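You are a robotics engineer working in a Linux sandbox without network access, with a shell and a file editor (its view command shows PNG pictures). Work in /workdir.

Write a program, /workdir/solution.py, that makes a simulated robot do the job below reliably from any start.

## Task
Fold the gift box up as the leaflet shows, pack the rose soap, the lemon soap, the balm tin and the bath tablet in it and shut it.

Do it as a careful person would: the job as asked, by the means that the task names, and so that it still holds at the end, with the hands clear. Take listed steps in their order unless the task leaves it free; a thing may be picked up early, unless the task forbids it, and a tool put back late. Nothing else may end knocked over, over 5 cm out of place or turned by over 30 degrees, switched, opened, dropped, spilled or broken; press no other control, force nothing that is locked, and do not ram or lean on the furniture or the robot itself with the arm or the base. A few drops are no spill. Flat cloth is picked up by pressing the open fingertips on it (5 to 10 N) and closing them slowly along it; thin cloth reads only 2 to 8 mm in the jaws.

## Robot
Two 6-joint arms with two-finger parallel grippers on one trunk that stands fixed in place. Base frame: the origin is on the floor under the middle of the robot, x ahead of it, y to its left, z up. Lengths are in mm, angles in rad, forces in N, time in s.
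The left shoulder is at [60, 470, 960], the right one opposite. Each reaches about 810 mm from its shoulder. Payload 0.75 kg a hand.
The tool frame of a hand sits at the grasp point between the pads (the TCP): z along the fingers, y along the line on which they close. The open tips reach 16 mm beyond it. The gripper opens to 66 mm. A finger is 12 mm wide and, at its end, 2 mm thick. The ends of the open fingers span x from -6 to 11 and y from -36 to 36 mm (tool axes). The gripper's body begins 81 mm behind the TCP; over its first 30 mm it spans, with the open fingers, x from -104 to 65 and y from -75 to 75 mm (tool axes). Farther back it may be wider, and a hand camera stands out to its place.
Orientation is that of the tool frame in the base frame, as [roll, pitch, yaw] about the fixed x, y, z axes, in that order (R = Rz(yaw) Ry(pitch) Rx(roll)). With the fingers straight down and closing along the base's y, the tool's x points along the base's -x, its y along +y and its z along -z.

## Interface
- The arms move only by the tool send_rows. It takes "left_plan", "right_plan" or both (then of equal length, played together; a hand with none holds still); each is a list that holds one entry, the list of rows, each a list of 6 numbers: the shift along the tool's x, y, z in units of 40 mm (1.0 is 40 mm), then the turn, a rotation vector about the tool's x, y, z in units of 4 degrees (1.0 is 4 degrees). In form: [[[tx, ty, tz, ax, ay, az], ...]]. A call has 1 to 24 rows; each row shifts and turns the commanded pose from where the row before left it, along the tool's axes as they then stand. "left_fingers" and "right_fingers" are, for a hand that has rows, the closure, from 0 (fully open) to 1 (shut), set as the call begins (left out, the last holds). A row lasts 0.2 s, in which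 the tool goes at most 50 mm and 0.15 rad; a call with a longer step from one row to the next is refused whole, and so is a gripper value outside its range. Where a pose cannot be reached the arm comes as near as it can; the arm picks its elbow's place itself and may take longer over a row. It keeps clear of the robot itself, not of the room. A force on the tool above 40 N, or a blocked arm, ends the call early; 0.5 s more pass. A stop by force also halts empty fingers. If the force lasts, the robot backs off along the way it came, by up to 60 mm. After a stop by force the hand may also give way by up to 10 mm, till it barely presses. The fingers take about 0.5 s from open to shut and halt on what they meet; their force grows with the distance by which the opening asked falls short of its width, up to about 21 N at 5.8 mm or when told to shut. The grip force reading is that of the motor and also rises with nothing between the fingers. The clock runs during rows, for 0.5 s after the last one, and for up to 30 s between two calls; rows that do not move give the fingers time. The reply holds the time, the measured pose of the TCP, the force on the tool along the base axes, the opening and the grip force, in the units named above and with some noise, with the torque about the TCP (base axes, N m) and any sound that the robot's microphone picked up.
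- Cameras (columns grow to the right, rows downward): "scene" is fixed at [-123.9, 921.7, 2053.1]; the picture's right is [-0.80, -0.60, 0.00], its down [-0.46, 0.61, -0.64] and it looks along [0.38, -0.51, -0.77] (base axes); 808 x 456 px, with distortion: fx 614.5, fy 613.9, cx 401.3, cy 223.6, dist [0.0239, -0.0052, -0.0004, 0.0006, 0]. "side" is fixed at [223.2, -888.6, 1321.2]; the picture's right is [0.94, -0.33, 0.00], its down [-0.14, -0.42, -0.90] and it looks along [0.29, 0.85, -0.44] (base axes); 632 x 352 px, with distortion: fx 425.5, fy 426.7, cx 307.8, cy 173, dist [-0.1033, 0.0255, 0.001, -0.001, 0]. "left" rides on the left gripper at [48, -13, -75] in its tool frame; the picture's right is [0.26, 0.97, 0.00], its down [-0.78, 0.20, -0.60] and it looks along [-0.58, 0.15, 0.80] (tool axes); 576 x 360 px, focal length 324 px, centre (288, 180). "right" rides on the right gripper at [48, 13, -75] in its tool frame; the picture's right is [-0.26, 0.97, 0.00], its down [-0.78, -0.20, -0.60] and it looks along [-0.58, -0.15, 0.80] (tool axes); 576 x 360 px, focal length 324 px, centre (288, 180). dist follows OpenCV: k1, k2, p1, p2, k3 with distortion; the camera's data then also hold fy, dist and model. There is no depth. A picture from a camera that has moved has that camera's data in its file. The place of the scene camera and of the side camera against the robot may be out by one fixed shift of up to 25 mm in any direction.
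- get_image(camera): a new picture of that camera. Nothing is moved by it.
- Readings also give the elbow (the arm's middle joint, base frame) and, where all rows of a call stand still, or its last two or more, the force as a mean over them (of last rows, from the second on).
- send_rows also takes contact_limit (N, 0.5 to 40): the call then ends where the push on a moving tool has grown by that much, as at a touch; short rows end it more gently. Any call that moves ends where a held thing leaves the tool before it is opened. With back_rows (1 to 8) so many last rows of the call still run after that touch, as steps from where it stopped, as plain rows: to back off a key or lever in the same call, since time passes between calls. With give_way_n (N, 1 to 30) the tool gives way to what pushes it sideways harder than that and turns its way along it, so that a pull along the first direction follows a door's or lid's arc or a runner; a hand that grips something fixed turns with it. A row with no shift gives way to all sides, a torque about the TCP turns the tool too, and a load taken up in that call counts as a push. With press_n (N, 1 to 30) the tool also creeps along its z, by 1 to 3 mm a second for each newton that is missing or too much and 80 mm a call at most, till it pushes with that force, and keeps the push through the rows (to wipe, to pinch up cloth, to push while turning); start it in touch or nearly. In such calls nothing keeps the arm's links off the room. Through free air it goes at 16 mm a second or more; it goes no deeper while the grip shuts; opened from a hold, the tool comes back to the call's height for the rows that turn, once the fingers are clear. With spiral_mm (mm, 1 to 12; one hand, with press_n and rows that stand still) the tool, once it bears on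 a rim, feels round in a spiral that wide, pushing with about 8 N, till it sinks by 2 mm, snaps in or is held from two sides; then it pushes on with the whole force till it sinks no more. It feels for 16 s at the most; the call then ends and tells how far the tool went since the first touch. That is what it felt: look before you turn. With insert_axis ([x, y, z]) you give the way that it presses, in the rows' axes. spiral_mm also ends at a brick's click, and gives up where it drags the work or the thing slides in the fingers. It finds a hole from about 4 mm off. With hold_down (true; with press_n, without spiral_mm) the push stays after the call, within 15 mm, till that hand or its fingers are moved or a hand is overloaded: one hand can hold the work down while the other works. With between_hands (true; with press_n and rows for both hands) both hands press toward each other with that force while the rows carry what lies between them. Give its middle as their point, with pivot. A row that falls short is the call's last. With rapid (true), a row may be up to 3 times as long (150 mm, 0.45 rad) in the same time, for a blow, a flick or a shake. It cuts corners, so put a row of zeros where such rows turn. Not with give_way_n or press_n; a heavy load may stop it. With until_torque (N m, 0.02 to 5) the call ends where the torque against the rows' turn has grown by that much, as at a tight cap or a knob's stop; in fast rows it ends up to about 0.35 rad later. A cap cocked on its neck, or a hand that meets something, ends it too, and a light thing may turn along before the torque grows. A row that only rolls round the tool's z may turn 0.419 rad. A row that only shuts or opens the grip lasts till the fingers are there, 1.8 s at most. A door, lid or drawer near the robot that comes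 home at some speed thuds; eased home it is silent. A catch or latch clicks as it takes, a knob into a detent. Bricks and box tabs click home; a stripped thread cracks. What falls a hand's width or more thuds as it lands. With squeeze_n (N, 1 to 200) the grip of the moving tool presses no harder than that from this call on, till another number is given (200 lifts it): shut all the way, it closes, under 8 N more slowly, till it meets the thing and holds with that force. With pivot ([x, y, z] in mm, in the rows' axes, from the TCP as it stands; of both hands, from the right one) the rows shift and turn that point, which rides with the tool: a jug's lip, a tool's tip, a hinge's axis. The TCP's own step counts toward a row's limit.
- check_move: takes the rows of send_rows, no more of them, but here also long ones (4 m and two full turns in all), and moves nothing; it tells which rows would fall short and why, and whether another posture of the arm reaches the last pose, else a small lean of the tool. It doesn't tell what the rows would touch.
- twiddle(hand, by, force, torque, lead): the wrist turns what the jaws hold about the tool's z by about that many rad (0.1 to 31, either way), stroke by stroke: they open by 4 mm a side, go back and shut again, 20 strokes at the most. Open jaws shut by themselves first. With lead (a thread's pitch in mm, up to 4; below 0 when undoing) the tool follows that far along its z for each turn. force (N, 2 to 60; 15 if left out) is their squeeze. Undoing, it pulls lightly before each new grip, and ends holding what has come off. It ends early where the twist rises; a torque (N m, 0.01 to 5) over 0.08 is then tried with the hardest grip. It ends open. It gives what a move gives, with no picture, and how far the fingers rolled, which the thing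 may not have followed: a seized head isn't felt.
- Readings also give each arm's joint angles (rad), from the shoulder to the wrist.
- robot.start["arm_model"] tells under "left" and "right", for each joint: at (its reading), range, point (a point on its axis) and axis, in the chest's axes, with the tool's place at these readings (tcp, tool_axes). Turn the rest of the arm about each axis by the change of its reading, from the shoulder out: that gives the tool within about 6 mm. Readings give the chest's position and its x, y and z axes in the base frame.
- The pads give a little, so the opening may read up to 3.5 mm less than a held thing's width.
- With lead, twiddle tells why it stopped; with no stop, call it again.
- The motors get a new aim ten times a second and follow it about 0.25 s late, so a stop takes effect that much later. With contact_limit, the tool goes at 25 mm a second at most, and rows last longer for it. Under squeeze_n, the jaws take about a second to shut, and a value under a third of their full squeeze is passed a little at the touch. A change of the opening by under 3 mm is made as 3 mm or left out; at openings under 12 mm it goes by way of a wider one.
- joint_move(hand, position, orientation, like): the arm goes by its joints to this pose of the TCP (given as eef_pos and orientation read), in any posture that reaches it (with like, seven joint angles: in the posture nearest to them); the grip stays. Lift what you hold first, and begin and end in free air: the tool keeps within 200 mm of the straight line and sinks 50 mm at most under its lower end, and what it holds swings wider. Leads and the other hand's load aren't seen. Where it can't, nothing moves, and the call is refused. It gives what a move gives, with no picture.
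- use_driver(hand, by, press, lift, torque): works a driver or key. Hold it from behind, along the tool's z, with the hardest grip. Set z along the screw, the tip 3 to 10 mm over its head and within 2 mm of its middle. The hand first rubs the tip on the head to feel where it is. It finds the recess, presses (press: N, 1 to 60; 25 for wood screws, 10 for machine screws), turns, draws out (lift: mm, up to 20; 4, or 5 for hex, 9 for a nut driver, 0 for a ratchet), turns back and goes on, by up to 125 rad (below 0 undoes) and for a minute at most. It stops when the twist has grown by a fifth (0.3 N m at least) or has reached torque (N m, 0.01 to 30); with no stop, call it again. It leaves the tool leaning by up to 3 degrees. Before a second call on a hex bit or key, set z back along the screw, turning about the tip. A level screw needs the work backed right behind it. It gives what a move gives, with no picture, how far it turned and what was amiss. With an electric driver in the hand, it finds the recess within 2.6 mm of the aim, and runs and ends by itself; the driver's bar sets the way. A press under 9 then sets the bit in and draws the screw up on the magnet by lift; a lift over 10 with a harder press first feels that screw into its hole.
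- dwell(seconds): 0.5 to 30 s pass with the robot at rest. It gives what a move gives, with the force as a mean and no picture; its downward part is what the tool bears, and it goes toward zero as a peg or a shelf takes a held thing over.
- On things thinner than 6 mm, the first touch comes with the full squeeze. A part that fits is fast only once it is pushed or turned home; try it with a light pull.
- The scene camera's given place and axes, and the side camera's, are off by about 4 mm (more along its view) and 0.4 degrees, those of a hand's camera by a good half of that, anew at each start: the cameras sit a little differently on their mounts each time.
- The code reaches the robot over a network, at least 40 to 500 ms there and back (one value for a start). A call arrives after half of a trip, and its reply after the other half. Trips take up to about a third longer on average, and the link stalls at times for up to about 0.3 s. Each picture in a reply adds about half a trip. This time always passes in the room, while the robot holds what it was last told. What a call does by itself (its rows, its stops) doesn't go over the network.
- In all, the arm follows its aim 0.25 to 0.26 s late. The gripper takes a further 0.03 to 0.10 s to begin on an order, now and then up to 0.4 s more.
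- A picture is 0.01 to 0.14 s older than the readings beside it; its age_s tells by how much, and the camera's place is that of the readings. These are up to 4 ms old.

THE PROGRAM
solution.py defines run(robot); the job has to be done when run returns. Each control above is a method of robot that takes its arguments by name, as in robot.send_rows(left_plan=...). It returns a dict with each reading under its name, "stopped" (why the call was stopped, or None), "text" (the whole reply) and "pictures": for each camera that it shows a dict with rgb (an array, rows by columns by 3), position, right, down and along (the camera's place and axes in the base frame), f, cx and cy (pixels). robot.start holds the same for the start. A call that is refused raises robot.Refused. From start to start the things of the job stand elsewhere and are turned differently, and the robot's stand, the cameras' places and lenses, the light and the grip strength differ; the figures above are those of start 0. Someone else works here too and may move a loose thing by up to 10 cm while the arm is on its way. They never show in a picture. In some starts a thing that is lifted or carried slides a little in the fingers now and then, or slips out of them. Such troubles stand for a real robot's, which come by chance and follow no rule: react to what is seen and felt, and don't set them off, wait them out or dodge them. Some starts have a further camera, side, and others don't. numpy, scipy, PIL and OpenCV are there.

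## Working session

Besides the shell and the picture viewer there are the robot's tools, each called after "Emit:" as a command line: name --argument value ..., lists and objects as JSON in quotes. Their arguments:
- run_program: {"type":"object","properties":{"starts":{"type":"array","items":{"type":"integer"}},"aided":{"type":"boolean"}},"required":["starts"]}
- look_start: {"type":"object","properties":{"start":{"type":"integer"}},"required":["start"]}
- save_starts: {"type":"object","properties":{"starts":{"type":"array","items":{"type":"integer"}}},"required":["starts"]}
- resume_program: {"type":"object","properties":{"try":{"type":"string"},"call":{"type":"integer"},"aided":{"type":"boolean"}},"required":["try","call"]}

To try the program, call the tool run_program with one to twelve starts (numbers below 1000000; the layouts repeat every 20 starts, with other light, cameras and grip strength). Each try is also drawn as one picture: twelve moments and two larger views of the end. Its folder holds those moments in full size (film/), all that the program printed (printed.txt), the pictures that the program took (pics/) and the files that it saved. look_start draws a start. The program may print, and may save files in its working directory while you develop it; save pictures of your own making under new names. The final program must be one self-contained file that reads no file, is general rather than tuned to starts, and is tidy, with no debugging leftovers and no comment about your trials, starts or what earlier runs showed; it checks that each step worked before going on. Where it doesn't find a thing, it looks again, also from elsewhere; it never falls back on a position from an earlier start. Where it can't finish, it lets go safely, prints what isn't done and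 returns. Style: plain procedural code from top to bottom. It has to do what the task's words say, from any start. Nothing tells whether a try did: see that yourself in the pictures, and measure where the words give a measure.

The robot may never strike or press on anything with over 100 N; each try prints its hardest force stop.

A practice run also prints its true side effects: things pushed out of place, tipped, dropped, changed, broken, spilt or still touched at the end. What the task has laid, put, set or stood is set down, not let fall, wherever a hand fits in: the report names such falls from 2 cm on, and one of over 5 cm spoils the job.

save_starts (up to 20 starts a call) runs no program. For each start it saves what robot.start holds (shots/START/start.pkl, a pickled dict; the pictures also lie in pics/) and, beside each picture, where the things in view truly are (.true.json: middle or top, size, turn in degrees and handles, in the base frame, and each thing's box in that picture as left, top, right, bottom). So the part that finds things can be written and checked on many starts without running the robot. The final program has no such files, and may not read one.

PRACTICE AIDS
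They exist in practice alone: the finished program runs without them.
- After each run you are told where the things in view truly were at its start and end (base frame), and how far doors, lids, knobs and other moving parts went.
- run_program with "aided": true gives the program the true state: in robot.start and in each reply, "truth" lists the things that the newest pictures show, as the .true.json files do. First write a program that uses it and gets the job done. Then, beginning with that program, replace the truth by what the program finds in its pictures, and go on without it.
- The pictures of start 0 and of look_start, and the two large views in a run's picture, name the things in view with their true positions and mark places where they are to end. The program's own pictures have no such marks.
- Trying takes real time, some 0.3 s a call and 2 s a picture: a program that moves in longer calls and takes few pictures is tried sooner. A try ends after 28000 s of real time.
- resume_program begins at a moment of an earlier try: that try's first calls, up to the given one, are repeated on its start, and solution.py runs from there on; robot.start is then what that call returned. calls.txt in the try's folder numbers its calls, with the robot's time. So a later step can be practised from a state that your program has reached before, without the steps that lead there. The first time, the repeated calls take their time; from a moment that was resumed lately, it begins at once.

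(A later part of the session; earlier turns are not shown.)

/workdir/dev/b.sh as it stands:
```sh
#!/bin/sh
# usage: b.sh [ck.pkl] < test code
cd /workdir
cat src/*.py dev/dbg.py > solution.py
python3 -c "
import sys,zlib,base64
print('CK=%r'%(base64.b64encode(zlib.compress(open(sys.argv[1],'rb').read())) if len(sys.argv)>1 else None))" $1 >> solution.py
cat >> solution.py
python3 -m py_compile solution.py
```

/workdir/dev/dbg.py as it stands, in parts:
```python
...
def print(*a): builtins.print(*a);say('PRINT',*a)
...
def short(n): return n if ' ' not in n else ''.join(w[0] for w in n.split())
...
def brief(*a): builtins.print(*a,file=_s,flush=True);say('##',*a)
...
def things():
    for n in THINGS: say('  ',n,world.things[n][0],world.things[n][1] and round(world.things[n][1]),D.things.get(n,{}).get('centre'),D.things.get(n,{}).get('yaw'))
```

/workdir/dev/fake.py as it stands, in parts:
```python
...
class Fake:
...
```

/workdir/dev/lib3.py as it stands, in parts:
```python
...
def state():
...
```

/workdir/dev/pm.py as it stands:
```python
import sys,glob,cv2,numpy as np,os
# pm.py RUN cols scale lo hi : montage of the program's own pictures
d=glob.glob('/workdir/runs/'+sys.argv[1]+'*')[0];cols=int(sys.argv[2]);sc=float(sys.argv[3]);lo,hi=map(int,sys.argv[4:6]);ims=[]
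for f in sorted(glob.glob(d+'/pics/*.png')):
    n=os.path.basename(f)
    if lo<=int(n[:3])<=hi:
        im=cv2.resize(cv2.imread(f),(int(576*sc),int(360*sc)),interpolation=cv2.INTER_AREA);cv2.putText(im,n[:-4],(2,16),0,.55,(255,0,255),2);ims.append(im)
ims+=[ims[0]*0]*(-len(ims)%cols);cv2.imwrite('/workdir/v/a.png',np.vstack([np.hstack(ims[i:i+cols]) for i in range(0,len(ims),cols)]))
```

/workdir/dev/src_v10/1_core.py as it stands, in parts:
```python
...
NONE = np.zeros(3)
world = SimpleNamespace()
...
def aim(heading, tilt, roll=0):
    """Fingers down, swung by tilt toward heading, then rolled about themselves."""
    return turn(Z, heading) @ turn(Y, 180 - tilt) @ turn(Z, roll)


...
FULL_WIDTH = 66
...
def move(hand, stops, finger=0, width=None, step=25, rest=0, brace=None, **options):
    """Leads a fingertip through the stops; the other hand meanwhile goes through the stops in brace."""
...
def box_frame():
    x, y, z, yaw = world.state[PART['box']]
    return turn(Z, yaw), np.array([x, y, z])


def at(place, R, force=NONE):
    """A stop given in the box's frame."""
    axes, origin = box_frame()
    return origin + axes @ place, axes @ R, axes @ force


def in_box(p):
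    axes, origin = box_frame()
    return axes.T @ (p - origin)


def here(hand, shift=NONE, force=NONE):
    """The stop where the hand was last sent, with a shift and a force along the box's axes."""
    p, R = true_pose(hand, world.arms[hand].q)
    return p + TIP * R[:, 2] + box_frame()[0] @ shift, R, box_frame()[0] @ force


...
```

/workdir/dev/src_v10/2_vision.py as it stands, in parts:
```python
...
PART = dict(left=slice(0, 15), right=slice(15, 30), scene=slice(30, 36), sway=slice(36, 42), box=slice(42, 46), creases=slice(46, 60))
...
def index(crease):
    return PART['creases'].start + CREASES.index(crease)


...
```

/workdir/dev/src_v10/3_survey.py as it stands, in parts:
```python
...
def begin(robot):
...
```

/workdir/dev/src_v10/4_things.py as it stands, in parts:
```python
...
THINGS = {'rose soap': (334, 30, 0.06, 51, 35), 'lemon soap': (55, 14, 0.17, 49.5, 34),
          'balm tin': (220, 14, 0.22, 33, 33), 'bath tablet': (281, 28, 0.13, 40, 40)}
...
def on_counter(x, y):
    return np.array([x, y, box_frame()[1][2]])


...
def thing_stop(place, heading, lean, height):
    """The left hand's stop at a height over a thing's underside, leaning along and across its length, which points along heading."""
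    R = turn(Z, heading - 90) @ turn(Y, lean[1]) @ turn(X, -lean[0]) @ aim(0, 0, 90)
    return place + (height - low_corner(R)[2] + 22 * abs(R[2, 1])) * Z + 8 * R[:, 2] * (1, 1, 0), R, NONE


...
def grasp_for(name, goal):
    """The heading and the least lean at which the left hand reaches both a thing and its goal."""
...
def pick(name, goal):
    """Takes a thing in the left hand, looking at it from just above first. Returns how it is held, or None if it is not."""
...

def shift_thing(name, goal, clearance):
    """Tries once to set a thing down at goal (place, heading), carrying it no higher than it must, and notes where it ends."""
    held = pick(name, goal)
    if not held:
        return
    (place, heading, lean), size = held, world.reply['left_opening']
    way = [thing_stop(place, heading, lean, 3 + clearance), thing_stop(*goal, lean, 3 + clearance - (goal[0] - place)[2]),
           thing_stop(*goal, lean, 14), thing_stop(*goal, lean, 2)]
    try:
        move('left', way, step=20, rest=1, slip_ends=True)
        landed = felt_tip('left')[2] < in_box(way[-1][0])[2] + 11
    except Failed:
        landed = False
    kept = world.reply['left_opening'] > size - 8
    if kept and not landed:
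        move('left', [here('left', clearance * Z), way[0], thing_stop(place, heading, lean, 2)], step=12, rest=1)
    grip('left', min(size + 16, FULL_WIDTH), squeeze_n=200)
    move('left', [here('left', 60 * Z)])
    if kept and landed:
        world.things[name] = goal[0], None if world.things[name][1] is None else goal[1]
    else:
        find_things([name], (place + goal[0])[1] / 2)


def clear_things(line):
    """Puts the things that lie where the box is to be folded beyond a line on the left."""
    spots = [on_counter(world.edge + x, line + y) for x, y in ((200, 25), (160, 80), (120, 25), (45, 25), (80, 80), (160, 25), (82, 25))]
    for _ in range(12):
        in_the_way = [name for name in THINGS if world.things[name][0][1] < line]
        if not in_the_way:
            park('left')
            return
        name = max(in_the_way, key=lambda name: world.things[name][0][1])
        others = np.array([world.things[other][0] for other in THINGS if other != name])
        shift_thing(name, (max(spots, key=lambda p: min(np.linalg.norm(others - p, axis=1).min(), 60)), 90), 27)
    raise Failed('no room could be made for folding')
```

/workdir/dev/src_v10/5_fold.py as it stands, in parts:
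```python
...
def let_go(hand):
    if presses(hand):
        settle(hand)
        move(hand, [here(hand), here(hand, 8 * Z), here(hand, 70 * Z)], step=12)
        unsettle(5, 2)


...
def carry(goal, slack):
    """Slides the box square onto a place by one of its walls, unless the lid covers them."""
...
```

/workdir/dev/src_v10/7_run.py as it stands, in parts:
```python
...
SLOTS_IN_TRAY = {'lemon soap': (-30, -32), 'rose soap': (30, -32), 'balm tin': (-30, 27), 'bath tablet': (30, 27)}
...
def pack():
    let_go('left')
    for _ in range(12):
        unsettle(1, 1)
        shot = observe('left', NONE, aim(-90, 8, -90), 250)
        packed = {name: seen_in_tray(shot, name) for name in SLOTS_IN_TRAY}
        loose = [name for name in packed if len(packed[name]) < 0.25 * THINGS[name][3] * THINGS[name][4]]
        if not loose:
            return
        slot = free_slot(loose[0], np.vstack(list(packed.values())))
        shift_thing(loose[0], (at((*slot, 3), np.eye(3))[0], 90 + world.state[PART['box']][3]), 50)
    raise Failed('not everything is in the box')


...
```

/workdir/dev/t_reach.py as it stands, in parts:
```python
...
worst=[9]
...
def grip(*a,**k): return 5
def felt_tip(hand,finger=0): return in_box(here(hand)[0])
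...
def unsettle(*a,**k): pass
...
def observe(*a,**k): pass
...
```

```bash
cd /workdir && python3 - <<'E'
p='src/4_things.py';s=open(p).read()
a=s.index('def shift_thing');b=s.index('def clear_things')
s=s[:a]+'''def shift_thing(name, goal, clearance):
    """Tries once to set a thing down at goal (place, heading), carrying it no higher than it must. Notes it there if that worked."""
    held = pick(name, goal)
    if not held:
        return
    (place, heading, lean), size = held, world.reply['left_opening']

    def stop(share, height):
        return thing_stop(place + share * (goal[0] - place) * (1, 1, 0), heading + share * (goal[1] - heading), lean, 3 + height)

    outside = max(share for share in np.linspace(0, 1, 30) if not share or np.abs(in_box(stop(share, 0)[0])[:2]).max() > 130)
    lifted, down = stop(0, min(clearance, 36)), thing_stop(*goal, lean, 2)
    try:
        move('left', [lifted, stop(outside, clearance)], step=20, slip_ends=True)
        if world.reply['left_opening'] < size - 0.7:  # it has slid toward the fingertips and would catch on the wall
            clearance += 11
        move('left', [stop(outside, clearance), stop(1, clearance), thing_stop(*goal, lean, 14), down], step=20, rest=1, slip_ends=True)
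        landed = felt_tip('left')[2] < in_box(down[0])[2] + 11
    except Failed:
        landed = False
    kept = world.reply['left_opening'] > size - 8
    if kept and not landed:
        move('left', [here('left', clearance * Z), stop(outside, clearance), lifted, stop(0, -1)], step=12, rest=1)
    grip('left', min(size + 16, FULL_WIDTH), squeeze_n=200)
    move('left', [here('left', 60 * Z)])
    if kept and landed:
        world.things[name] = goal[0], None if world.things[name][1] is None else goal[1]


'''+s[b:]
open(p,'w').write(s)
p='src/7_run.py';s=open(p).read()
s=s.replace('''    let_go('left')
    for _ in range(12):
        unsettle(1, 1)
        shot = observe('left', NONE, aim(-90, 8, -90), 250)
''','''    let_go('left')
    home = box_frame()[1][:2]
    for _ in range(14):
        unsettle(1, 1)
        shot = observe('left', NONE, aim(-90, 8, -90), 250)
        if np.linalg.norm(box_frame()[1][:2] - home) > 25:
            carry(home, 12)
            continue
''')
open(p,'w').write(s)
E
diff -r dev/src_v10 src | head -80; cat dev/t_reach.py | head -60; cat dev/dry.py | head -40
```

```text
diff -r dev/src_v10/4_things.py src/4_things.py
275c275
<     """Tries once to set a thing down at goal (place, heading), carrying it no higher than it must, and notes where it ends."""
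---
>     """Tries once to set a thing down at goal (place, heading), carrying it no higher than it must. Notes it there if that worked."""
280,281c280,285
<     way = [thing_stop(place, heading, lean, 3 + clearance), thing_stop(*goal, lean, 3 + clearance - (goal[0] - place)[2]),
<            thing_stop(*goal, lean, 14), thing_stop(*goal, lean, 2)]
---
> 
>     def stop(share, height):
>         return thing_stop(place + share * (goal[0] - place) * (1, 1, 0), heading + share * (goal[1] - heading), lean, 3 + height)
> 
>     outside = max(share for share in np.linspace(0, 1, 30) if not share or np.abs(in_box(stop(share, 0)[0])[:2]).max() > 130)
>     lifted, down = stop(0, min(clearance, 36)), thing_stop(*goal, lean, 2)
283,284c287,291
<         move('left', way, step=20, rest=1, slip_ends=True)
<         landed = felt_tip('left')[2] < in_box(way[-1][0])[2] + 11
---
>         move('left', [lifted, stop(outside, clearance)], step=20, slip_ends=True)
>         if world.reply['left_opening'] < size - 0.7:  # it has slid toward the fingertips and would catch on the wall
>             clearance += 11
>         move('left', [stop(outside, clearance), stop(1, clearance), thing_stop(*goal, lean, 14), down], step=20, rest=1, slip_ends=True)
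>         landed = felt_tip('left')[2] < in_box(down[0])[2] + 11
289c296
<         move('left', [here('left', clearance * Z), way[0], thing_stop(place, heading, lean, 2)], step=12, rest=1)
---
>         move('left', [here('left', clearance * Z), stop(outside, clearance), lifted, stop(0, -1)], step=12, rest=1)
294,295d300
<     else:
<         find_things([name], (place + goal[0])[1] / 2)
diff -r dev/src_v10/7_run.py src/7_run.py
27c27,28
<     for _ in range(12):
---
>     home = box_frame()[1][:2]
>     for _ in range(14):
29a31,33
>         if np.linalg.norm(box_frame()[1][:2] - home) > 25:
>             carry(home, 12)
>             continue
import glob,json,pickle,sys,itertools
exec(''.join(open(f).read() for f in sorted(glob.glob('/workdir/src/*.py'))))
sys.path.insert(0,'/workdir/dev');from fake import Fake
st=pickle.load(open('/workdir/shots/0/start.pkl','rb'))
worst=[9]
def plan(hand,stops,finger,width,step):
    for p,R,f in stops:
        q,room=motor_angles(hand,p-R@tip_lever(finger,width),R);worst[0]=min(worst[0],room)
    return [],dict(q=q,force=f,width=width)
def perform(*a,**k): pass
def grip(*a,**k): return 5
def felt_tip(hand,finger=0): return in_box(here(hand)[0])
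def view(hand,target,R,distance=230,height=110,**o): travel(hand,viewpoint(hand,target,R,distance),height,width=66)
def setang(d):
    for k,v in d.items(): world.state[index(k)]=v
def expect(*a,**k): pass
def unsettle(*a,**k): pass
OPS={ 'far':(3,{'far':20},lambda:(hold_down('left',np.array([-15,23,3]),aim(-90,42)),bend_side('far',1))),
 'tiltfar':(3,{},lambda:tilt_tray('far',(93,55),44)),
 'bear':(4,{},lambda:(hold_base('left'),bend_ear('right',-1,-1,12),bend_ear('right',1,-1,12))),
 'fear':(5,{},lambda:(hold_base('right'),bend_ear('left',-1,1,12),bend_ear('left',1,1,12))),
 'tiltfr':(6,{},lambda:tilt_tray('front',(0,101),35)),
 'front':(6,{'front':40,'top':62},lambda:(hold_base('right'),raise_front(),draw_front_up(),sweep_front(),pinch_front())),
 'lift':(7,{},lambda:(hold_tray(),lift_lid(),raise_back())),
 'twistw':(8,{'back':25,'lid':18},lambda:(hold_tray(),twist_wing(-1),twist_wing(1))),
 'crushw':(8,{'back':25,'lid':18,'near wing':52,'far wing':52},lambda:(hold_tray(),crush_wing(-1),crush_wing(1))),
 'flap':(10,{'back':22,'lid':19},lambda:(hold_tray(),twist_flap())),
 'flap2':(10,{'back':30,'lid':24},lambda:(hold_tray(),twist_flap())),
 'shut':(12,{'back':22,'lid':19},lambda:(raise_lid(),tuck_lid(),press_lid()))}
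def observe(*a,**k): pass
def room(op,edge,dx,dy,yaw):
    k,ang,f=OPS[op];y,slack=STEPS[k][1]
    begin(Fake(st));world.edge=edge;setang(ang);world.state[PART['box']]=np.clip(390,edge+(90 if y>0 else 50),edge+140)+dx,y+dy,838,yaw
    for h in HANDS: park(h)
    worst[0]=9
    try: f()
    except Failed as e: pass
    return worst[0]
if __name__=='__main__':
  for op in sys.argv[1:] or OPS:
    s=STEPS[OPS[op][0]][1][1]
    out=[]
    for edge in (207,257,357):
        r={c:room(op,edge,c[0]*s,c[1]*s,c[2]*s/3) for c in itertools.product((-1,0,1),repeat=3)}
        w=min(r,key=r.get);out.append(f"{edge}: mid {r[0,0,0]:.2f} worst {r[w]:.2f} {w} bad {sum(v<-.02 for v in r.values())}")
    print(op,s,' | '.join(out))
import sys;sys.path.insert(0,'/workdir/dev');from off import *;import off,fake
st=start(5);M=SimpleNamespace()
def _look(*a,**k): return SimpleNamespace(misfit=0)
off.look=_look
_plan=off.plan
def plan2(hand,stops,finger,width,step):
    for p,R,F in stops:
        q,room=motor_angles(hand,p-R@tip_lever(finger,width),R)
        if room<M.room: M.room=room;M.why=(hand[0],in_box(p).round().astype(int).tolist(),np.degrees(q).round().astype(int).tolist())
    return _plan(hand,stops,finger,width,200)
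off.plan=plan2
off.play=lambda *a,**k:True
off.felt_tip=lambda h,f=0:in_box(here(h)[0]+here(h)[1][:,1]*f*world.arms[h].width/2)
off.settle=lambda h:0
def grid(name,f,xs,ys,ang={},yaw=0,why=None):
    print(name,'   y=',ys)
    for x in xs:
        o=[]
        for y in ys:
            setup(st);world.state[42:46]=x,y,838,yaw;expect(ang);M.room=9
            for h in HANDS: park(h)
            try: f()
            except Failed as e:
                if 'reach' not in str(e): print(e)
            o.append('%4d'%max(-99,M.room*100))
            if why==(x,y): w=M.why
        print('  x',x,*o)
    if why: print('   ',w)
```

```bash
cd /workdir && python3 - <<'E'
p='src/4_things.py';s=open(p).read()
s=s.replace("""    lifted, down = stop(0, min(clearance, 36)), thing_stop(*goal, lean, 2)
""","""    down = thing_stop(*goal, lean, 2)
""")
s=s.replace("move('left', [lifted, stop(outside, clearance)], step=20, slip_ends=True)","move('left', [stop(0, min(clearance, 36)), stop(outside, clearance)], step=20, slip_ends=True)")
s=s.replace("[here('left', clearance * Z), stop(outside, clearance), lifted, stop(0, -1)]","[here('left', clearance * Z), stop(0, clearance), stop(0, -1)]")
open(p,'w').write(s)
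E
cat > /tmp/r.py <<'E'
exec(open('/workdir/dev/t_reach.py').read().split('OPS=')[0])
rng=np.random.default_rng(0)
def pick(name,goal): return (world.things[name][0],*grasp_for(name,goal))
for edge in (207,257,307,357):
  for mode in ('pack','clear'):
    res=[];un=0
    for i in range(120):
        begin(Fake(st));world.edge=edge;world.reply=dict(world.reply,left_opening=36-i%2)
        world.state[PART['box']]=(np.clip(390,edge+90,edge+140),55,838,rng.uniform(-4,4)) if mode=='pack' else (edge+150,-100,838,0)
        world.things={n:(on_counter(edge+rng.uniform(25,222),rng.uniform(165,450) if mode=='pack' else rng.uniform(-20,265)),rng.uniform(0,180) if 'soap' in n else None) for n in THINGS}
        n=list(THINGS)[i%4]
        goal=(at((*SLOTS_IN_TRAY[n],3),np.eye(3))[0],90) if mode=='pack' else (on_counter(edge+rng.choice([45,120,200]),290),90)
        worst[0]=9
        try: shift_thing(n,goal,50 if mode=='pack' else 27);res.append(worst[0])
        except Failed as e: un+=1
    print(edge,mode,'unreachable',un,'worst room %.2f'%min(res),'bad',sum(r<-.02 for r in res))
E
python3 /tmp/r.py; sed -n 274,302p src/4_things.py
```

```text
207 pack unreachable 0 worst room 0.29 bad 0
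207 clear unreachable 0 worst room 0.15 bad 0
257 pack unreachable 0 worst room 0.18 bad 0
257 clear unreachable 0 worst room 0.09 bad 0
307 pack unreachable 0 worst room 0.16 bad 0
307 clear unreachable 0 worst room 0.10 bad 0
357 pack unreachable 0 worst room 0.14 bad 0
357 clear unreachable 1 worst room 0.09 bad 0
def shift_thing(name, goal, clearance):
    """Tries once to set a thing down at goal (place, heading), carrying it no higher than it must. Notes it there if that worked."""
    held = pick(name, goal)
    if not held:
        return
    (place, heading, lean), size = held, world.reply['left_opening']

    def stop(share, height):
        return thing_stop(place + share * (goal[0] - place) * (1, 1, 0), heading + share * (goal[1] - heading), lean, 3 + height)

    outside = max(share for share in np.linspace(0, 1, 30) if not share or np.abs(in_box(stop(share, 0)[0])[:2]).max() > 130)
    down = thing_stop(*goal, lean, 2)
    try:
        move('left', [stop(0, min(clearance, 36)), stop(outside, clearance)], step=20, slip_ends=True)
        if world.reply['left_opening'] < size - 0.7:  # it has slid toward the fingertips and would catch on the wall
            clearance += 11
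        move('left', [stop(outside, clearance), stop(1, clearance), thing_stop(*goal, lean, 14), down], step=20, rest=1, slip_ends=True)
        landed = felt_tip('left')[2] < in_box(down[0])[2] + 11
    except Failed:
        landed = False
    kept = world.reply['left_opening'] > size - 8
    if kept and not landed:
        move('left', [here('left', clearance * Z), stop(0, clearance), stop(0, -1)], step=12, rest=1)
    grip('left', min(size + 16, FULL_WIDTH), squeeze_n=200)
    move('left', [here('left', 60 * Z)])
    if kept and landed:
        world.things[name] = goal[0], None if world.things[name][1] is None else goal[1]
```

```bash
cd /workdir && sh dev/b.sh <<'E'
_mv2=move;_st=shift_thing;D.carry=None
def move(hand,stops,*a,**k):
    if not k.get('slip_ends'): return _mv2(hand,stops,*a,**k)
    def st():
        t=D.things.get(D.carry);r=world.reply
        return 'o%.1f dz%.0f z%.0f'%(r['left_opening'],r['left_eef_pos'][2]-t['centre'][2],t['centre'][2]-847)
    s=st()
    try: _mv2(hand,stops,*a,**k)
    finally: D.line+=(s if len(stops)==2 else '')+' > '+st()
def shift_thing(name,goal,c):
    D.carry=name;D.line=''
    try: _st(name,goal,c)
    finally: brief('C',c,short(name),D.line,D.box and np.array(D.box).round())
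E
```

```text
(no output)
```

Emit:
run_program --starts '[178,166,174,142]' --aided true

```text
start 178: the program ran to its end; ended at 954 s after 428 calls; force stops 0; side effects: none; picture: runs/157_start178/film.png
truly, at the start (base frame, mm): gift box middle [397.0, -53.0, 839.0], turned 172.0 degrees; rose soap middle [425.0, 254.0, 847.0], turned -86.0 degrees; gift box inside top [397.0, -55.0, 841.0], turned 172.0 degrees; lemon soap middle [360.0, 174.0, 847.0], turned -72.0 degrees; balm tin middle [441.0, 183.0, 847.0], turned -8.0 degrees; bath tablet middle [340.0, 270.0, 847.0], turned -29.0 degrees; gift box right side middle [300.0, -39.0, 839.0], turned to 0.0 degrees (shut 90.0, open 0.0); gift box right front ear middle [314.0, 65.0, 839.0], turned to -0.0 degrees (shut 90.0, open 0.0); gift box right back ear middle [286.0, -141.0, 839.0], turned to 0.0 degrees (shut 90.0, open 0.0); gift box front wall middle [411.0, 49.0, 839.0], turned to -0.0 degrees (shut 90.0, open 0.0); gift box back wall middle [383.0, -155.0, 839.0], turned to -0.0 degrees (shut 90.0, open 0.0); gift box wall top middle [414.0, 74.0, 839.0], turned to 0.0 degrees (shut 90.0, open 0.0); gift box inner wall middle [418.0, 98.0, 839.0], turned to 0.0 degrees (shut 90.0, open 0.0); gift box left side middle [494.0, -66.0, 839.0], turned to 0.0 degrees (shut 90.0, open 0.0); gift box right lid wing middle [281.0, -243.0, 839.0], turned to 0.0 degrees (shut 90.0, open 0.0); gift box left front ear middle [508.0, 38.0, 839.0], turned to -0.0 degrees (shut 90.0, open 0.0)
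truly, at the end (base frame, mm): gift box middle [394.0, 57.0, 839.0], turned -179.0 degrees; rose soap middle [425.0, 25.0, 850.0], turned -89.0 degrees; gift box inside top [394.0, 55.0, 841.0], turned -179.0 degrees; lemon soap middle [364.0, 23.0, 850.0], turned -89.0 degrees; balm tin middle [362.0, 84.0, 850.0], turned -6.0 degrees; bath tablet middle [424.0, 83.0, 850.0], turned -24.0 degrees; wax pot's bail middle [575.0, -380.0, 899.0], turned to -0.0 degrees (shut 0.0, open 180.0); UV steriliser lid middle [599.0, 420.0, 905.0], turned to -0.0 degrees (shut 0.0, open 105.0); gift box wall top middle [393.0, 135.0, 883.0], turned to 84.7 degrees (shut 90.0, open 0.0); gift box right front ear middle [343.0, 134.0, 861.0], turned to 89.5 degrees (shut 90.0, open 0.0); gift box front wall middle [393.0, 138.0, 861.0], turned to 89.4 degrees (shut 90.0, open 0.0); gift box inner wall middle [393.0, 132.0, 862.0], turned to 95.8 degrees (shut 90.0, open 0.0); gift box lid flap middle [393.0, 129.0, 866.0], turned to 89.1 degrees (shut 90.0, open 0.0); UV steriliser middle [600.0, 420.0, 868.0], turned -90.0 degrees; gift box left front ear middle [442.0, 136.0, 861.0], turned to 89.5 degrees (shut 90.0, open 0.0); wax pot middle [610.0, -380.0, 871.0], turned -90.0 degrees
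truly, parts that move: gift box right side turns from 90 (shut) to 0 (open) degrees: 0 at the start, 0 to 157 on the way, 89 at the end; gift box right front ear turns from 90 (shut) to 0 (open) degrees: -0 at the start, -63.8 to 169.7 on the way, 89.5 at the end; gift box right back ear turns from 90 (shut) to 0 (open) degrees: 0 at the start, -63.8 to 165.9 on the way, 89.8 at the end; gift box front wall turns from 90 (shut) to 0 (open) degrees: -0 at the start, -0 to 91.9 on the way, 89.4 at the end; gift box back wall turns from 90 (shut) to 0 (open) degrees: -0 at the start, -1.5 to 90.6 on the way, 90.4 at the end; gift box wall top turns from 90 (shut) to 0 (open) degrees: 0 at the start, 0 to 112.3 on the way, 84.7 at the end; gift box inner wall turns from 90 (shut) to 0 (open) degrees: 0 at the start, 0 to 110.5 on the way, 95.8 at the end; gift box left side turns from 90 (shut) to 0 (open) degrees: 0 at the start, 0 to 155.8 on the way, 89 at the end
The box is folded, packed and shut.

start 166: the program ran to its end; ended at 1298 s after 510 calls; force stops 0; side effects: none; picture: runs/157_start166/film.png
truly, at the start (base frame, mm): gift box middle [366.0, -205.0, 839.0], turned -176.0 degrees; rose soap middle [400.0, 134.0, 847.0], turned -86.0 degrees; gift box inside top [366.0, -207.0, 841.0], turned -176.0 degrees; lemon soap middle [323.0, 42.0, 847.0], turned -84.0 degrees; balm tin middle [392.0, 39.0, 847.0], turned 3.0 degrees; bath tablet middle [321.0, 109.0, 847.0], turned 4.0 degrees; gift box right side middle [268.0, -212.0, 839.0], turned to 0.0 degrees (shut 90.0, open 0.0); gift box right front ear middle [261.0, -107.0, 839.0], turned to -0.0 degrees (shut 90.0, open 0.0); gift box front wall middle [359.0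, -102.0, 839.0], turned to -0.0 degrees (shut 90.0, open 0.0); gift box wall top middle [357.0, -77.0, 839.0], turned to 0.0 degrees (shut 90.0, open 0.0); gift box inner wall middle [355.0, -53.0, 839.0], turned to 0.0 degrees (shut 90.0, open 0.0); gift box right back ear middle [276.0, -314.0, 839.0], turned to 0.0 degrees (shut 90.0, open 0.0); gift box back wall middle [374.0, -308.0, 839.0], turned to -0.0 degrees (shut 90.0, open 0.0); gift box left side middle [464.0, -198.0, 839.0], turned to 0.0 degrees (shut 90.0, open 0.0); gift box left front ear middle [456.0, -93.0, 839.0], turned to -0.0 degrees (shut 90.0, open 0.0); gift box leaflet middle [586.0, -116.0, 977.0], turned -90.0 degrees
truly, at the end (base frame, mm): gift box middle [340.0, 55.0, 839.0], turned 180.0 degrees; rose soap middle [369.0, 24.0, 850.0], turned -90.0 degrees; gift box inside top [340.0, 54.0, 841.0], turned 180.0 degrees; lemon soap middle [311.0, 22.0, 850.0], turned -90.0 degrees; balm tin middle [250.0, 290.0, 858.0], turned -19.0 degrees; bath tablet middle [354.0, 349.0, 847.0], turned 5.0 degrees; gift box lid flap middle [339.0, -181.0, 974.0], turned to 51.7 degrees (shut 90.0, open 0.0); wax pot's bail middle [525.0, -530.0, 899.0], turned to -0.0 degrees (shut 0.0, open 180.0); gift box right lid wing middle [267.0, -115.0, 921.0], turned to 91.5 degrees (shut 90.0, open 0.0); gift box lid middle [339.0, -124.0, 907.0], turned to 17.1 degrees (shut 90.0, open 0.0); gift box wall top middle [340.0, 134.0, 883.0], turned to 85.4 degrees (shut 90.0, open 0.0); UV steriliser lid middle [549.0, 270.0, 905.0], turned to -0.0 degrees (shut 0.0, open 105.0); gift box right front ear middle [290.0, 134.0, 862.0], turned to 89.5 degrees (shut 90.0, open 0.0); gift box front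 wall middle [340.0, 137.0, 861.0], turned to 89.3 degrees (shut 90.0, open 0.0); wax pot middle [560.0, -530.0, 871.0], turned -90.0 degrees; gift box left lid wing middle [410.0, -115.0, 921.0], turned to 93.5 degrees (shut 90.0, open 0.0)
truly, parts that move: gift box right side turns from 90 (shut) to 0 (open) degrees: 0 at the start, 0 to 157.2 on the way, 88.8 at the end; gift box right front ear turns from 90 (shut) to 0 (open) degrees: -0 at the start, -66.8 to 166.9 on the way, 89.5 at the end; gift box front wall turns from 90 (shut) to 0 (open) degrees: -0 at the start, -0 to 90.7 on the way, 89.3 at the end; gift box wall top turns from 90 (shut) to 0 (open) degrees: 0 at the start, -0.1 to 116.2 on the way, 85.4 at the end; gift box inner wall turns from 90 (shut) to 0 (open) degrees: 0 at the start, 0 to 106.9 on the way, 93.6 at the end; gift box right back ear turns from 90 (shut) to 0 (open) degrees: 0 at the start, -60.1 to 165.5 on the way, 86.7 at the end; gift box back wall turns from 90 (shut) to 0 (open) degrees: -0 at the start, -1.4 to 68.1 on the way, 23.6 at the end; gift box left side turns from 90 (shut) to 0 (open) degrees: 0 at the start, 0 to 159.7 on the way, 88.8 at the end
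Stopped, since the balm tin was not found. Not done: packing, shutting

start 174: the program ran to its end; ended at 956 s after 438 calls; force stops 0; side effects: none; picture: runs/157_start174/film.png
truly, at the start (base frame, mm): gift box middle [510.0, -100.0, 839.0], turned 180.0 degrees; rose soap middle [527.0, 222.0, 847.0], turned -68.0 degrees; gift box inside top [510.0, -102.0, 841.0], turned 180.0 degrees; lemon soap middle [448.0, 119.0, 847.0], turned -87.0 degrees; balm tin middle [535.0, 134.0, 847.0], turned 6.0 degrees; bath tablet middle [451.0, 233.0, 847.0], turned -2.0 degrees; gift box right side middle [412.0, -100.0, 839.0], turned to 0.0 degrees (shut 90.0, open 0.0); gift box right back ear middle [412.0, -203.0, 839.0], turned to 0.0 degrees (shut 90.0, open 0.0); gift box right front ear middle [412.0, 5.0, 839.0], turned to -0.0 degrees (shut 90.0, open 0.0); gift box back wall middle [510.0, -204.0, 839.0], turned to -0.0 degrees (shut 90.0, open 0.0); gift box right lid wing middle [422.0, -304.0, 839.0], turned to 0.0 degrees (shut 90.0, open 0.0); gift box front wall middle [510.0, 3.0, 839.0], turned to -0.0 degrees (shut 90.0, open 0.0); gift box wall top middle [510.0, 28.0, 839.0], turned to 0.0 degrees (shut 90.0, open 0.0); gift box inner wall middle [510.0, 52.0, 839.0], turned to 0.0 degrees (shut 90.0, open 0.0); gift box lid middle [510.0, -302.0, 839.0], turned to 0.0 degrees (shut 90.0, open 0.0); gift box left side middle [608.0, -100.0, 839.0], turned to 0.0 degrees (shut 90.0, open 0.0)
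truly, at the end (base frame, mm): gift box middle [445.0, 60.0, 839.0], turned -179.0 degrees; rose soap middle [475.0, 28.0, 850.0], turned -89.0 degrees; gift box inside top [445.0, 59.0, 841.0], turned -179.0 degrees; lemon soap middle [414.0, 28.0, 850.0], turned -89.0 degrees; balm tin middle [414.0, 86.0, 850.0], turned -12.0 degrees; bath tablet middle [472.0, 88.0, 850.0], turned -2.0 degrees; gift box right front ear middle [394.0, 138.0, 861.0], turned to 89.5 degrees (shut 90.0, open 0.0); gift box wall top middle [444.0, 139.0, 883.0], turned to 88.4 degrees (shut 90.0, open 0.0); gift box front wall middle [444.0, 142.0, 861.0], turned to 89.4 degrees (shut 90.0, open 0.0); gift box inner wall middle [444.0, 136.0, 861.0], turned to 91.7 degrees (shut 90.0, open 0.0); gift box lid flap middle [444.0, 131.0, 865.0], turned to 87.0 degrees (shut 90.0, open 0.0); gift box left front ear middle [494.0, 140.0, 861.0], turned to 89.5 degrees (shut 90.0, open 0.0); wax pot's bail middle [675.0, -430.0, 899.0], turned to -0.0 degrees (shut 0.0, open 180.0); gift box right side middle [368.0, 59.0, 861.0], turned to 89.0 degrees (shut 90.0, open 0.0); gift box right lid wing middle [373.0, 56.0, 866.0], turned to 87.3 degrees (shut 90.0, open 0.0)
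truly, parts that move: gift box right side turns from 90 (shut) to 0 (open) degrees: 0 at the start, 0 to 157.5 on the way, 89 at the end; gift box right back ear turns from 90 (shut) to 0 (open) degrees: 0 at the start, -63.9 to 168.7 on the way, 89.4 at the end; gift box right front ear turns from 90 (shut) to 0 (open) degrees: -0 at the start, -67.3 to 170 on the way, 89.5 at the end; gift box back wall turns from 90 (shut) to 0 (open) degrees: -0 at the start, -1.4 to 90.6 on the way, 88.3 at the end; gift box right lid wing turns from 90 (shut) to 0 (open) degrees: 0 at the start, 0 to 162.6 on the way, 87.3 at the end; gift box front wall turns from 90 (shut) to 0 (open) degrees: -0 at the start, -0 to 91.3 on the way, 89.4 at the end; gift box wall top turns from 90 (shut) to 0 (open) degrees: 0 at the start, 0 to 108.2 on the way, 88.4 at the end; gift box inner wall turns from 90 (shut) to 0 (open) degrees: 0 at the start, 0 to 98.2 on the way, 91.7 at the end
The box is folded, packed and shut.

start 142: the program ran to its end; ended at 1042 s after 454 calls; force stops 0; side effects: none; picture: runs/157_start142/film.png
truly, at the start (base frame, mm): gift box middle [384.0, -101.0, 839.0], turned -171.0 degrees; rose soap middle [444.0, 224.0, 847.0], turned -110.0 degrees; gift box inside top [384.0, -103.0, 841.0], turned -171.0 degrees; lemon soap middle [360.0, 144.0, 847.0], turned -77.0 degrees; balm tin middle [444.0, 143.0, 847.0], turned 8.0 degrees; bath tablet middle [351.0, 236.0, 847.0], turned -13.0 degrees; gift box right front ear middle [271.0, -12.0, 839.0], turned to -0.0 degrees (shut 90.0, open 0.0); gift box right side middle [287.0, -117.0, 839.0], turned to 0.0 degrees (shut 90.0, open 0.0); gift box front wall middle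 [368.0, 1.0, 839.0], turned to -0.0 degrees (shut 90.0, open 0.0); gift box wall top middle [364.0, 25.0, 839.0], turned to 0.0 degrees (shut 90.0, open 0.0); gift box inner wall middle [361.0, 49.0, 839.0], turned to 0.0 degrees (shut 90.0, open 0.0); gift box right back ear middle [303.0, -218.0, 839.0], turned to 0.0 degrees (shut 90.0, open 0.0); gift box left front ear middle [465.0, 18.0, 839.0], turned to -0.0 degrees (shut 90.0, open 0.0); gift box back wall middle [400.0, -204.0, 839.0], turned to -0.0 degrees (shut 90.0, open 0.0); gift box left side middle [481.0, -86.0, 839.0], turned to 0.0 degrees (shut 90.0, open 0.0); gift box left back ear middle [496.0, -188.0, 839.0], turned to 0.0 degrees (shut 90.0, open 0.0)
truly, at the end (base frame, mm): gift box middle [393.0, 63.0, 839.0], turned -179.0 degrees; rose soap middle [422.0, 32.0, 850.0], turned -90.0 degrees; gift box inside top [393.0, 62.0, 841.0], turned -179.0 degrees; lemon soap middle [364.0, 29.0, 850.0], turned -90.0 degrees; balm tin middle [361.0, 86.0, 850.0], turned 9.0 degrees; bath tablet middle [423.0, 89.0, 850.0], turned -11.0 degrees; wax pot's bail middle [575.0, -430.0, 899.0], turned to -0.0 degrees (shut 0.0, open 180.0); UV steriliser start button middle [543.0, 300.0, 868.0], slid to -0.0 (shut 0.0, open 2.0); gift box right front ear middle [342.0, 141.0, 861.0], turned to 89.5 degrees (shut 90.0, open 0.0); gift box wall top middle [392.0, 142.0, 883.0], turned to 88.8 degrees (shut 90.0, open 0.0); UV steriliser lid middle [599.0, 370.0, 905.0], turned to -0.0 degrees (shut 0.0, open 105.0); gift box front wall middle [392.0, 145.0, 861.0], turned to 89.4 degrees (shut 90.0, open 0.0); gift box inner wall middle [392.0, 138.0, 861.0], turned to 91.8 degrees (shut 90.0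, open 0.0); gift box lid flap middle [392.0, 134.0, 865.0], turned to 85.2 degrees (shut 90.0, open 0.0); gift box left front ear middle [442.0, 142.0, 861.0], turned to 89.5 degrees (shut 90.0, open 0.0); UV steriliser middle [600.0, 370.0, 868.0], turned -90.0 degrees
truly, parts that move: gift box right front ear turns from 90 (shut) to 0 (open) degrees: -0 at the start, -69.9 to 161.8 on the way, 89.5 at the end; gift box right side turns from 90 (shut) to 0 (open) degrees: 0 at the start, 0 to 158 on the way, 89.1 at the end; gift box front wall turns from 90 (shut) to 0 (open) degrees: -0 at the start, -0 to 90 on the way, 89.4 at the end; gift box wall top turns from 90 (shut) to 0 (open) degrees: 0 at the start, -0.1 to 120 on the way, 88.8 at the end; gift box inner wall turns from 90 (shut) to 0 (open) degrees: 0 at the start, 0 to 111 on the way, 91.8 at the end; gift box right back ear turns from 90 (shut) to 0 (open) degrees: 0 at the start, -62.1 to 167.3 on the way, 89.3 at the end; gift box left front ear turns from 90 (shut) to 0 (open) degrees: -0 at the start, -73.5 to 165.5 on the way, 89.5 at the end; gift box back wall turns from 90 (shut) to 0 (open) degrees: -0 at the start, -1.3 to 90.6 on the way, 87.3 at the end
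The box is folded, packed and shut.
```

```bash
cd /workdir && cp dev/clean_v10.py solution.py; for r in runs/157_start*; do echo $r; grep -E "^C |^1[12]@" $r/sum.txt; done; python3 dev/pm.py 157_start166 7 0.34 430 999
```

```text
runs/157_start142
C 27 bt o40.3 dz10 z0 > o40.3 dz11 z25 > o40.3 dz10 z0 [ 384. -101.    9.    0.]
C 27 rs o35.4 dz8 z0 > o35.4 dz8 z28 > o35.4 dz8 z0 [ 384. -101.    9.    0.]
C 27 ls o35.4 dz8 z0 > o35.4 dz9 z28 > o35.4 dz9 z0 [ 384. -101.    9.    0.]
C 27 bt o39.5 dz7 z0 > o39.5 dz7 z29 > o39.5 dz7 z3 [ 384. -101.    9.    0.]
C 50 ls o35.4 dz10 z0 > o35.4 dz9 z51 > o35.4 dz8 z3 [395.  57.   0.   0.]
C 50 rs o35.4 dz9 z0 > o35.4 dz8 z50 > o35.4 dz8 z3 [395.  57.   0.   0.]
C 50 bt o39.5 dz10 z0 > o39.5 dz9 z51 > o39.5 dz9 z3 [392.  59.   1.   0.]
C 50 bt o40.6 dz8 z0 > o40.6 dz7 z52 > o40.6 dz6 z6 [393.  61.   1.   0.]
11@415:pppp
12@451:UP
runs/157_start166
C 27 rs o35.5 dz10 z0 > o35.5 dz11 z26 > o35.5 dz11 z0 [ 366. -205.    4.    0.]
C 27 bt o40.4 dz9 z0 > o40.4 dz10 z27 > o40.4 dz10 z0 [ 366. -205.    4.    0.]
C 27 ls o35.4 dz8 z0 > o35.4 dz11 z26 > o35.5 dz11 z0 [ 366. -205.    4.    0.]
C 27 bt o39.8 dz7 z0 > o39.8 dz9 z28 > o39.8 dz8 z2 [ 366. -205.    4.    0.]
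C 50 ls o35.4 dz8 z0 > o35.4 dz8 z50 > o35.4 dz6 z6 [340.  55.   0.   0.]
C 50 rs o35.4 dz7 z0 > o35.4 dz6 z51 > o35.4 dz5 z7 [340.  55.   0.   0.]
C 50 bt o39.8 dz10 z0 > o25.1 dz41 z11 [340.  55.   0.   0.]
C 50 bt  [340.  55.   0.   0.]
C 50 bt  [340.  55.   0.   0.]
C 50 bt  [340.  55.   0.   0.]
11@510:ppp<371:row 5 (left hand): the held thing left the tool; the co>pf<414:the balm tin was not found>pf<460:the balm tin was not found>pf<506:the balm tin was not found>
runs/157_start174
C 27 bt o40.3 dz11 z0 > o40.3 dz11 z27 > o40.3 dz11 z0 [ 510. -100.    0.    0.]
C 27 rs o35.3 dz8 z0 > o35.3 dz8 z30 > o35.3 dz8 z3 [ 510. -100.    0.    0.]
C 27 bt o39.9 dz8 z0 > o39.9 dz7 z33 > o39.9 dz8 z5 [ 510. -100.    0.    0.]
C 27 ls o35.3 dz10 z0 > o35.3 dz9 z30 > o35.3 dz10 z2 [ 510. -100.    0.    0.]
C 50 ls o35.3 dz11 z0 > o35.3 dz11 z52 > o35.3 dz11 z3 [447.  57.   0.   0.]
C 50 rs o35.3 dz10 z0 > o35.3 dz9 z53 > o35.3 dz8 z5 [447.  57.   0.   0.]
C 50 bt o39.5 dz10 z0 > o39.5 dz9 z54 > o39.5 dz10 z4 [445.  58.   1.   0.]
C 50 bt  [445.  58.   1.   0.]
C 50 bt o40.3 dz11 z0 > o40.3 dz11 z51 > o40.3 dz10 z3 [445.  58.   1.   0.]
11@400:pppppf
12@435:UP
runs/157_start178
C 27 rs o35.4 dz9 z0 > o35.4 dz9 z30 > o35.4 dz10 z2 [397. -53.  -8.   0.]
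C 27 bt o39.6 dz10 z0 > o39.6 dz10 z28 > o39.6 dz10 z0 [397. -53.  -8.   0.]
C 27 ls o35.4 dz11 z0 > o35.4 dz11 z27 > o35.4 dz11 z0 [397. -53.  -8.   0.]
C 50 ls o35.4 dz9 z0 > o35.4 dz9 z52 > o35.4 dz10 z3 [398.  50.   0.   0.]
C 50 rs o35.4 dz9 z0 > o35.4 dz10 z51 > o35.4 dz10 z3 [398.  50.   0.   0.]
C 50 bt o39.6 dz10 z0 > o39.6 dz10 z52 > o39.6 dz10 z3 [394.  52.   1.   0.]
C 50 bt o40.2 dz11 z0 > o7.2 dz59 z0 [394.  52.   1.   0.]
C 50 bt o39.9 dz13 z0 > o39.9 dz12 z50 > o39.9 dz13 z3 [394.  52.   1.   0.]
11@389:pppp<375:row 6 (left hand): the held thing left the tool; the co>p
12@425:UP
```

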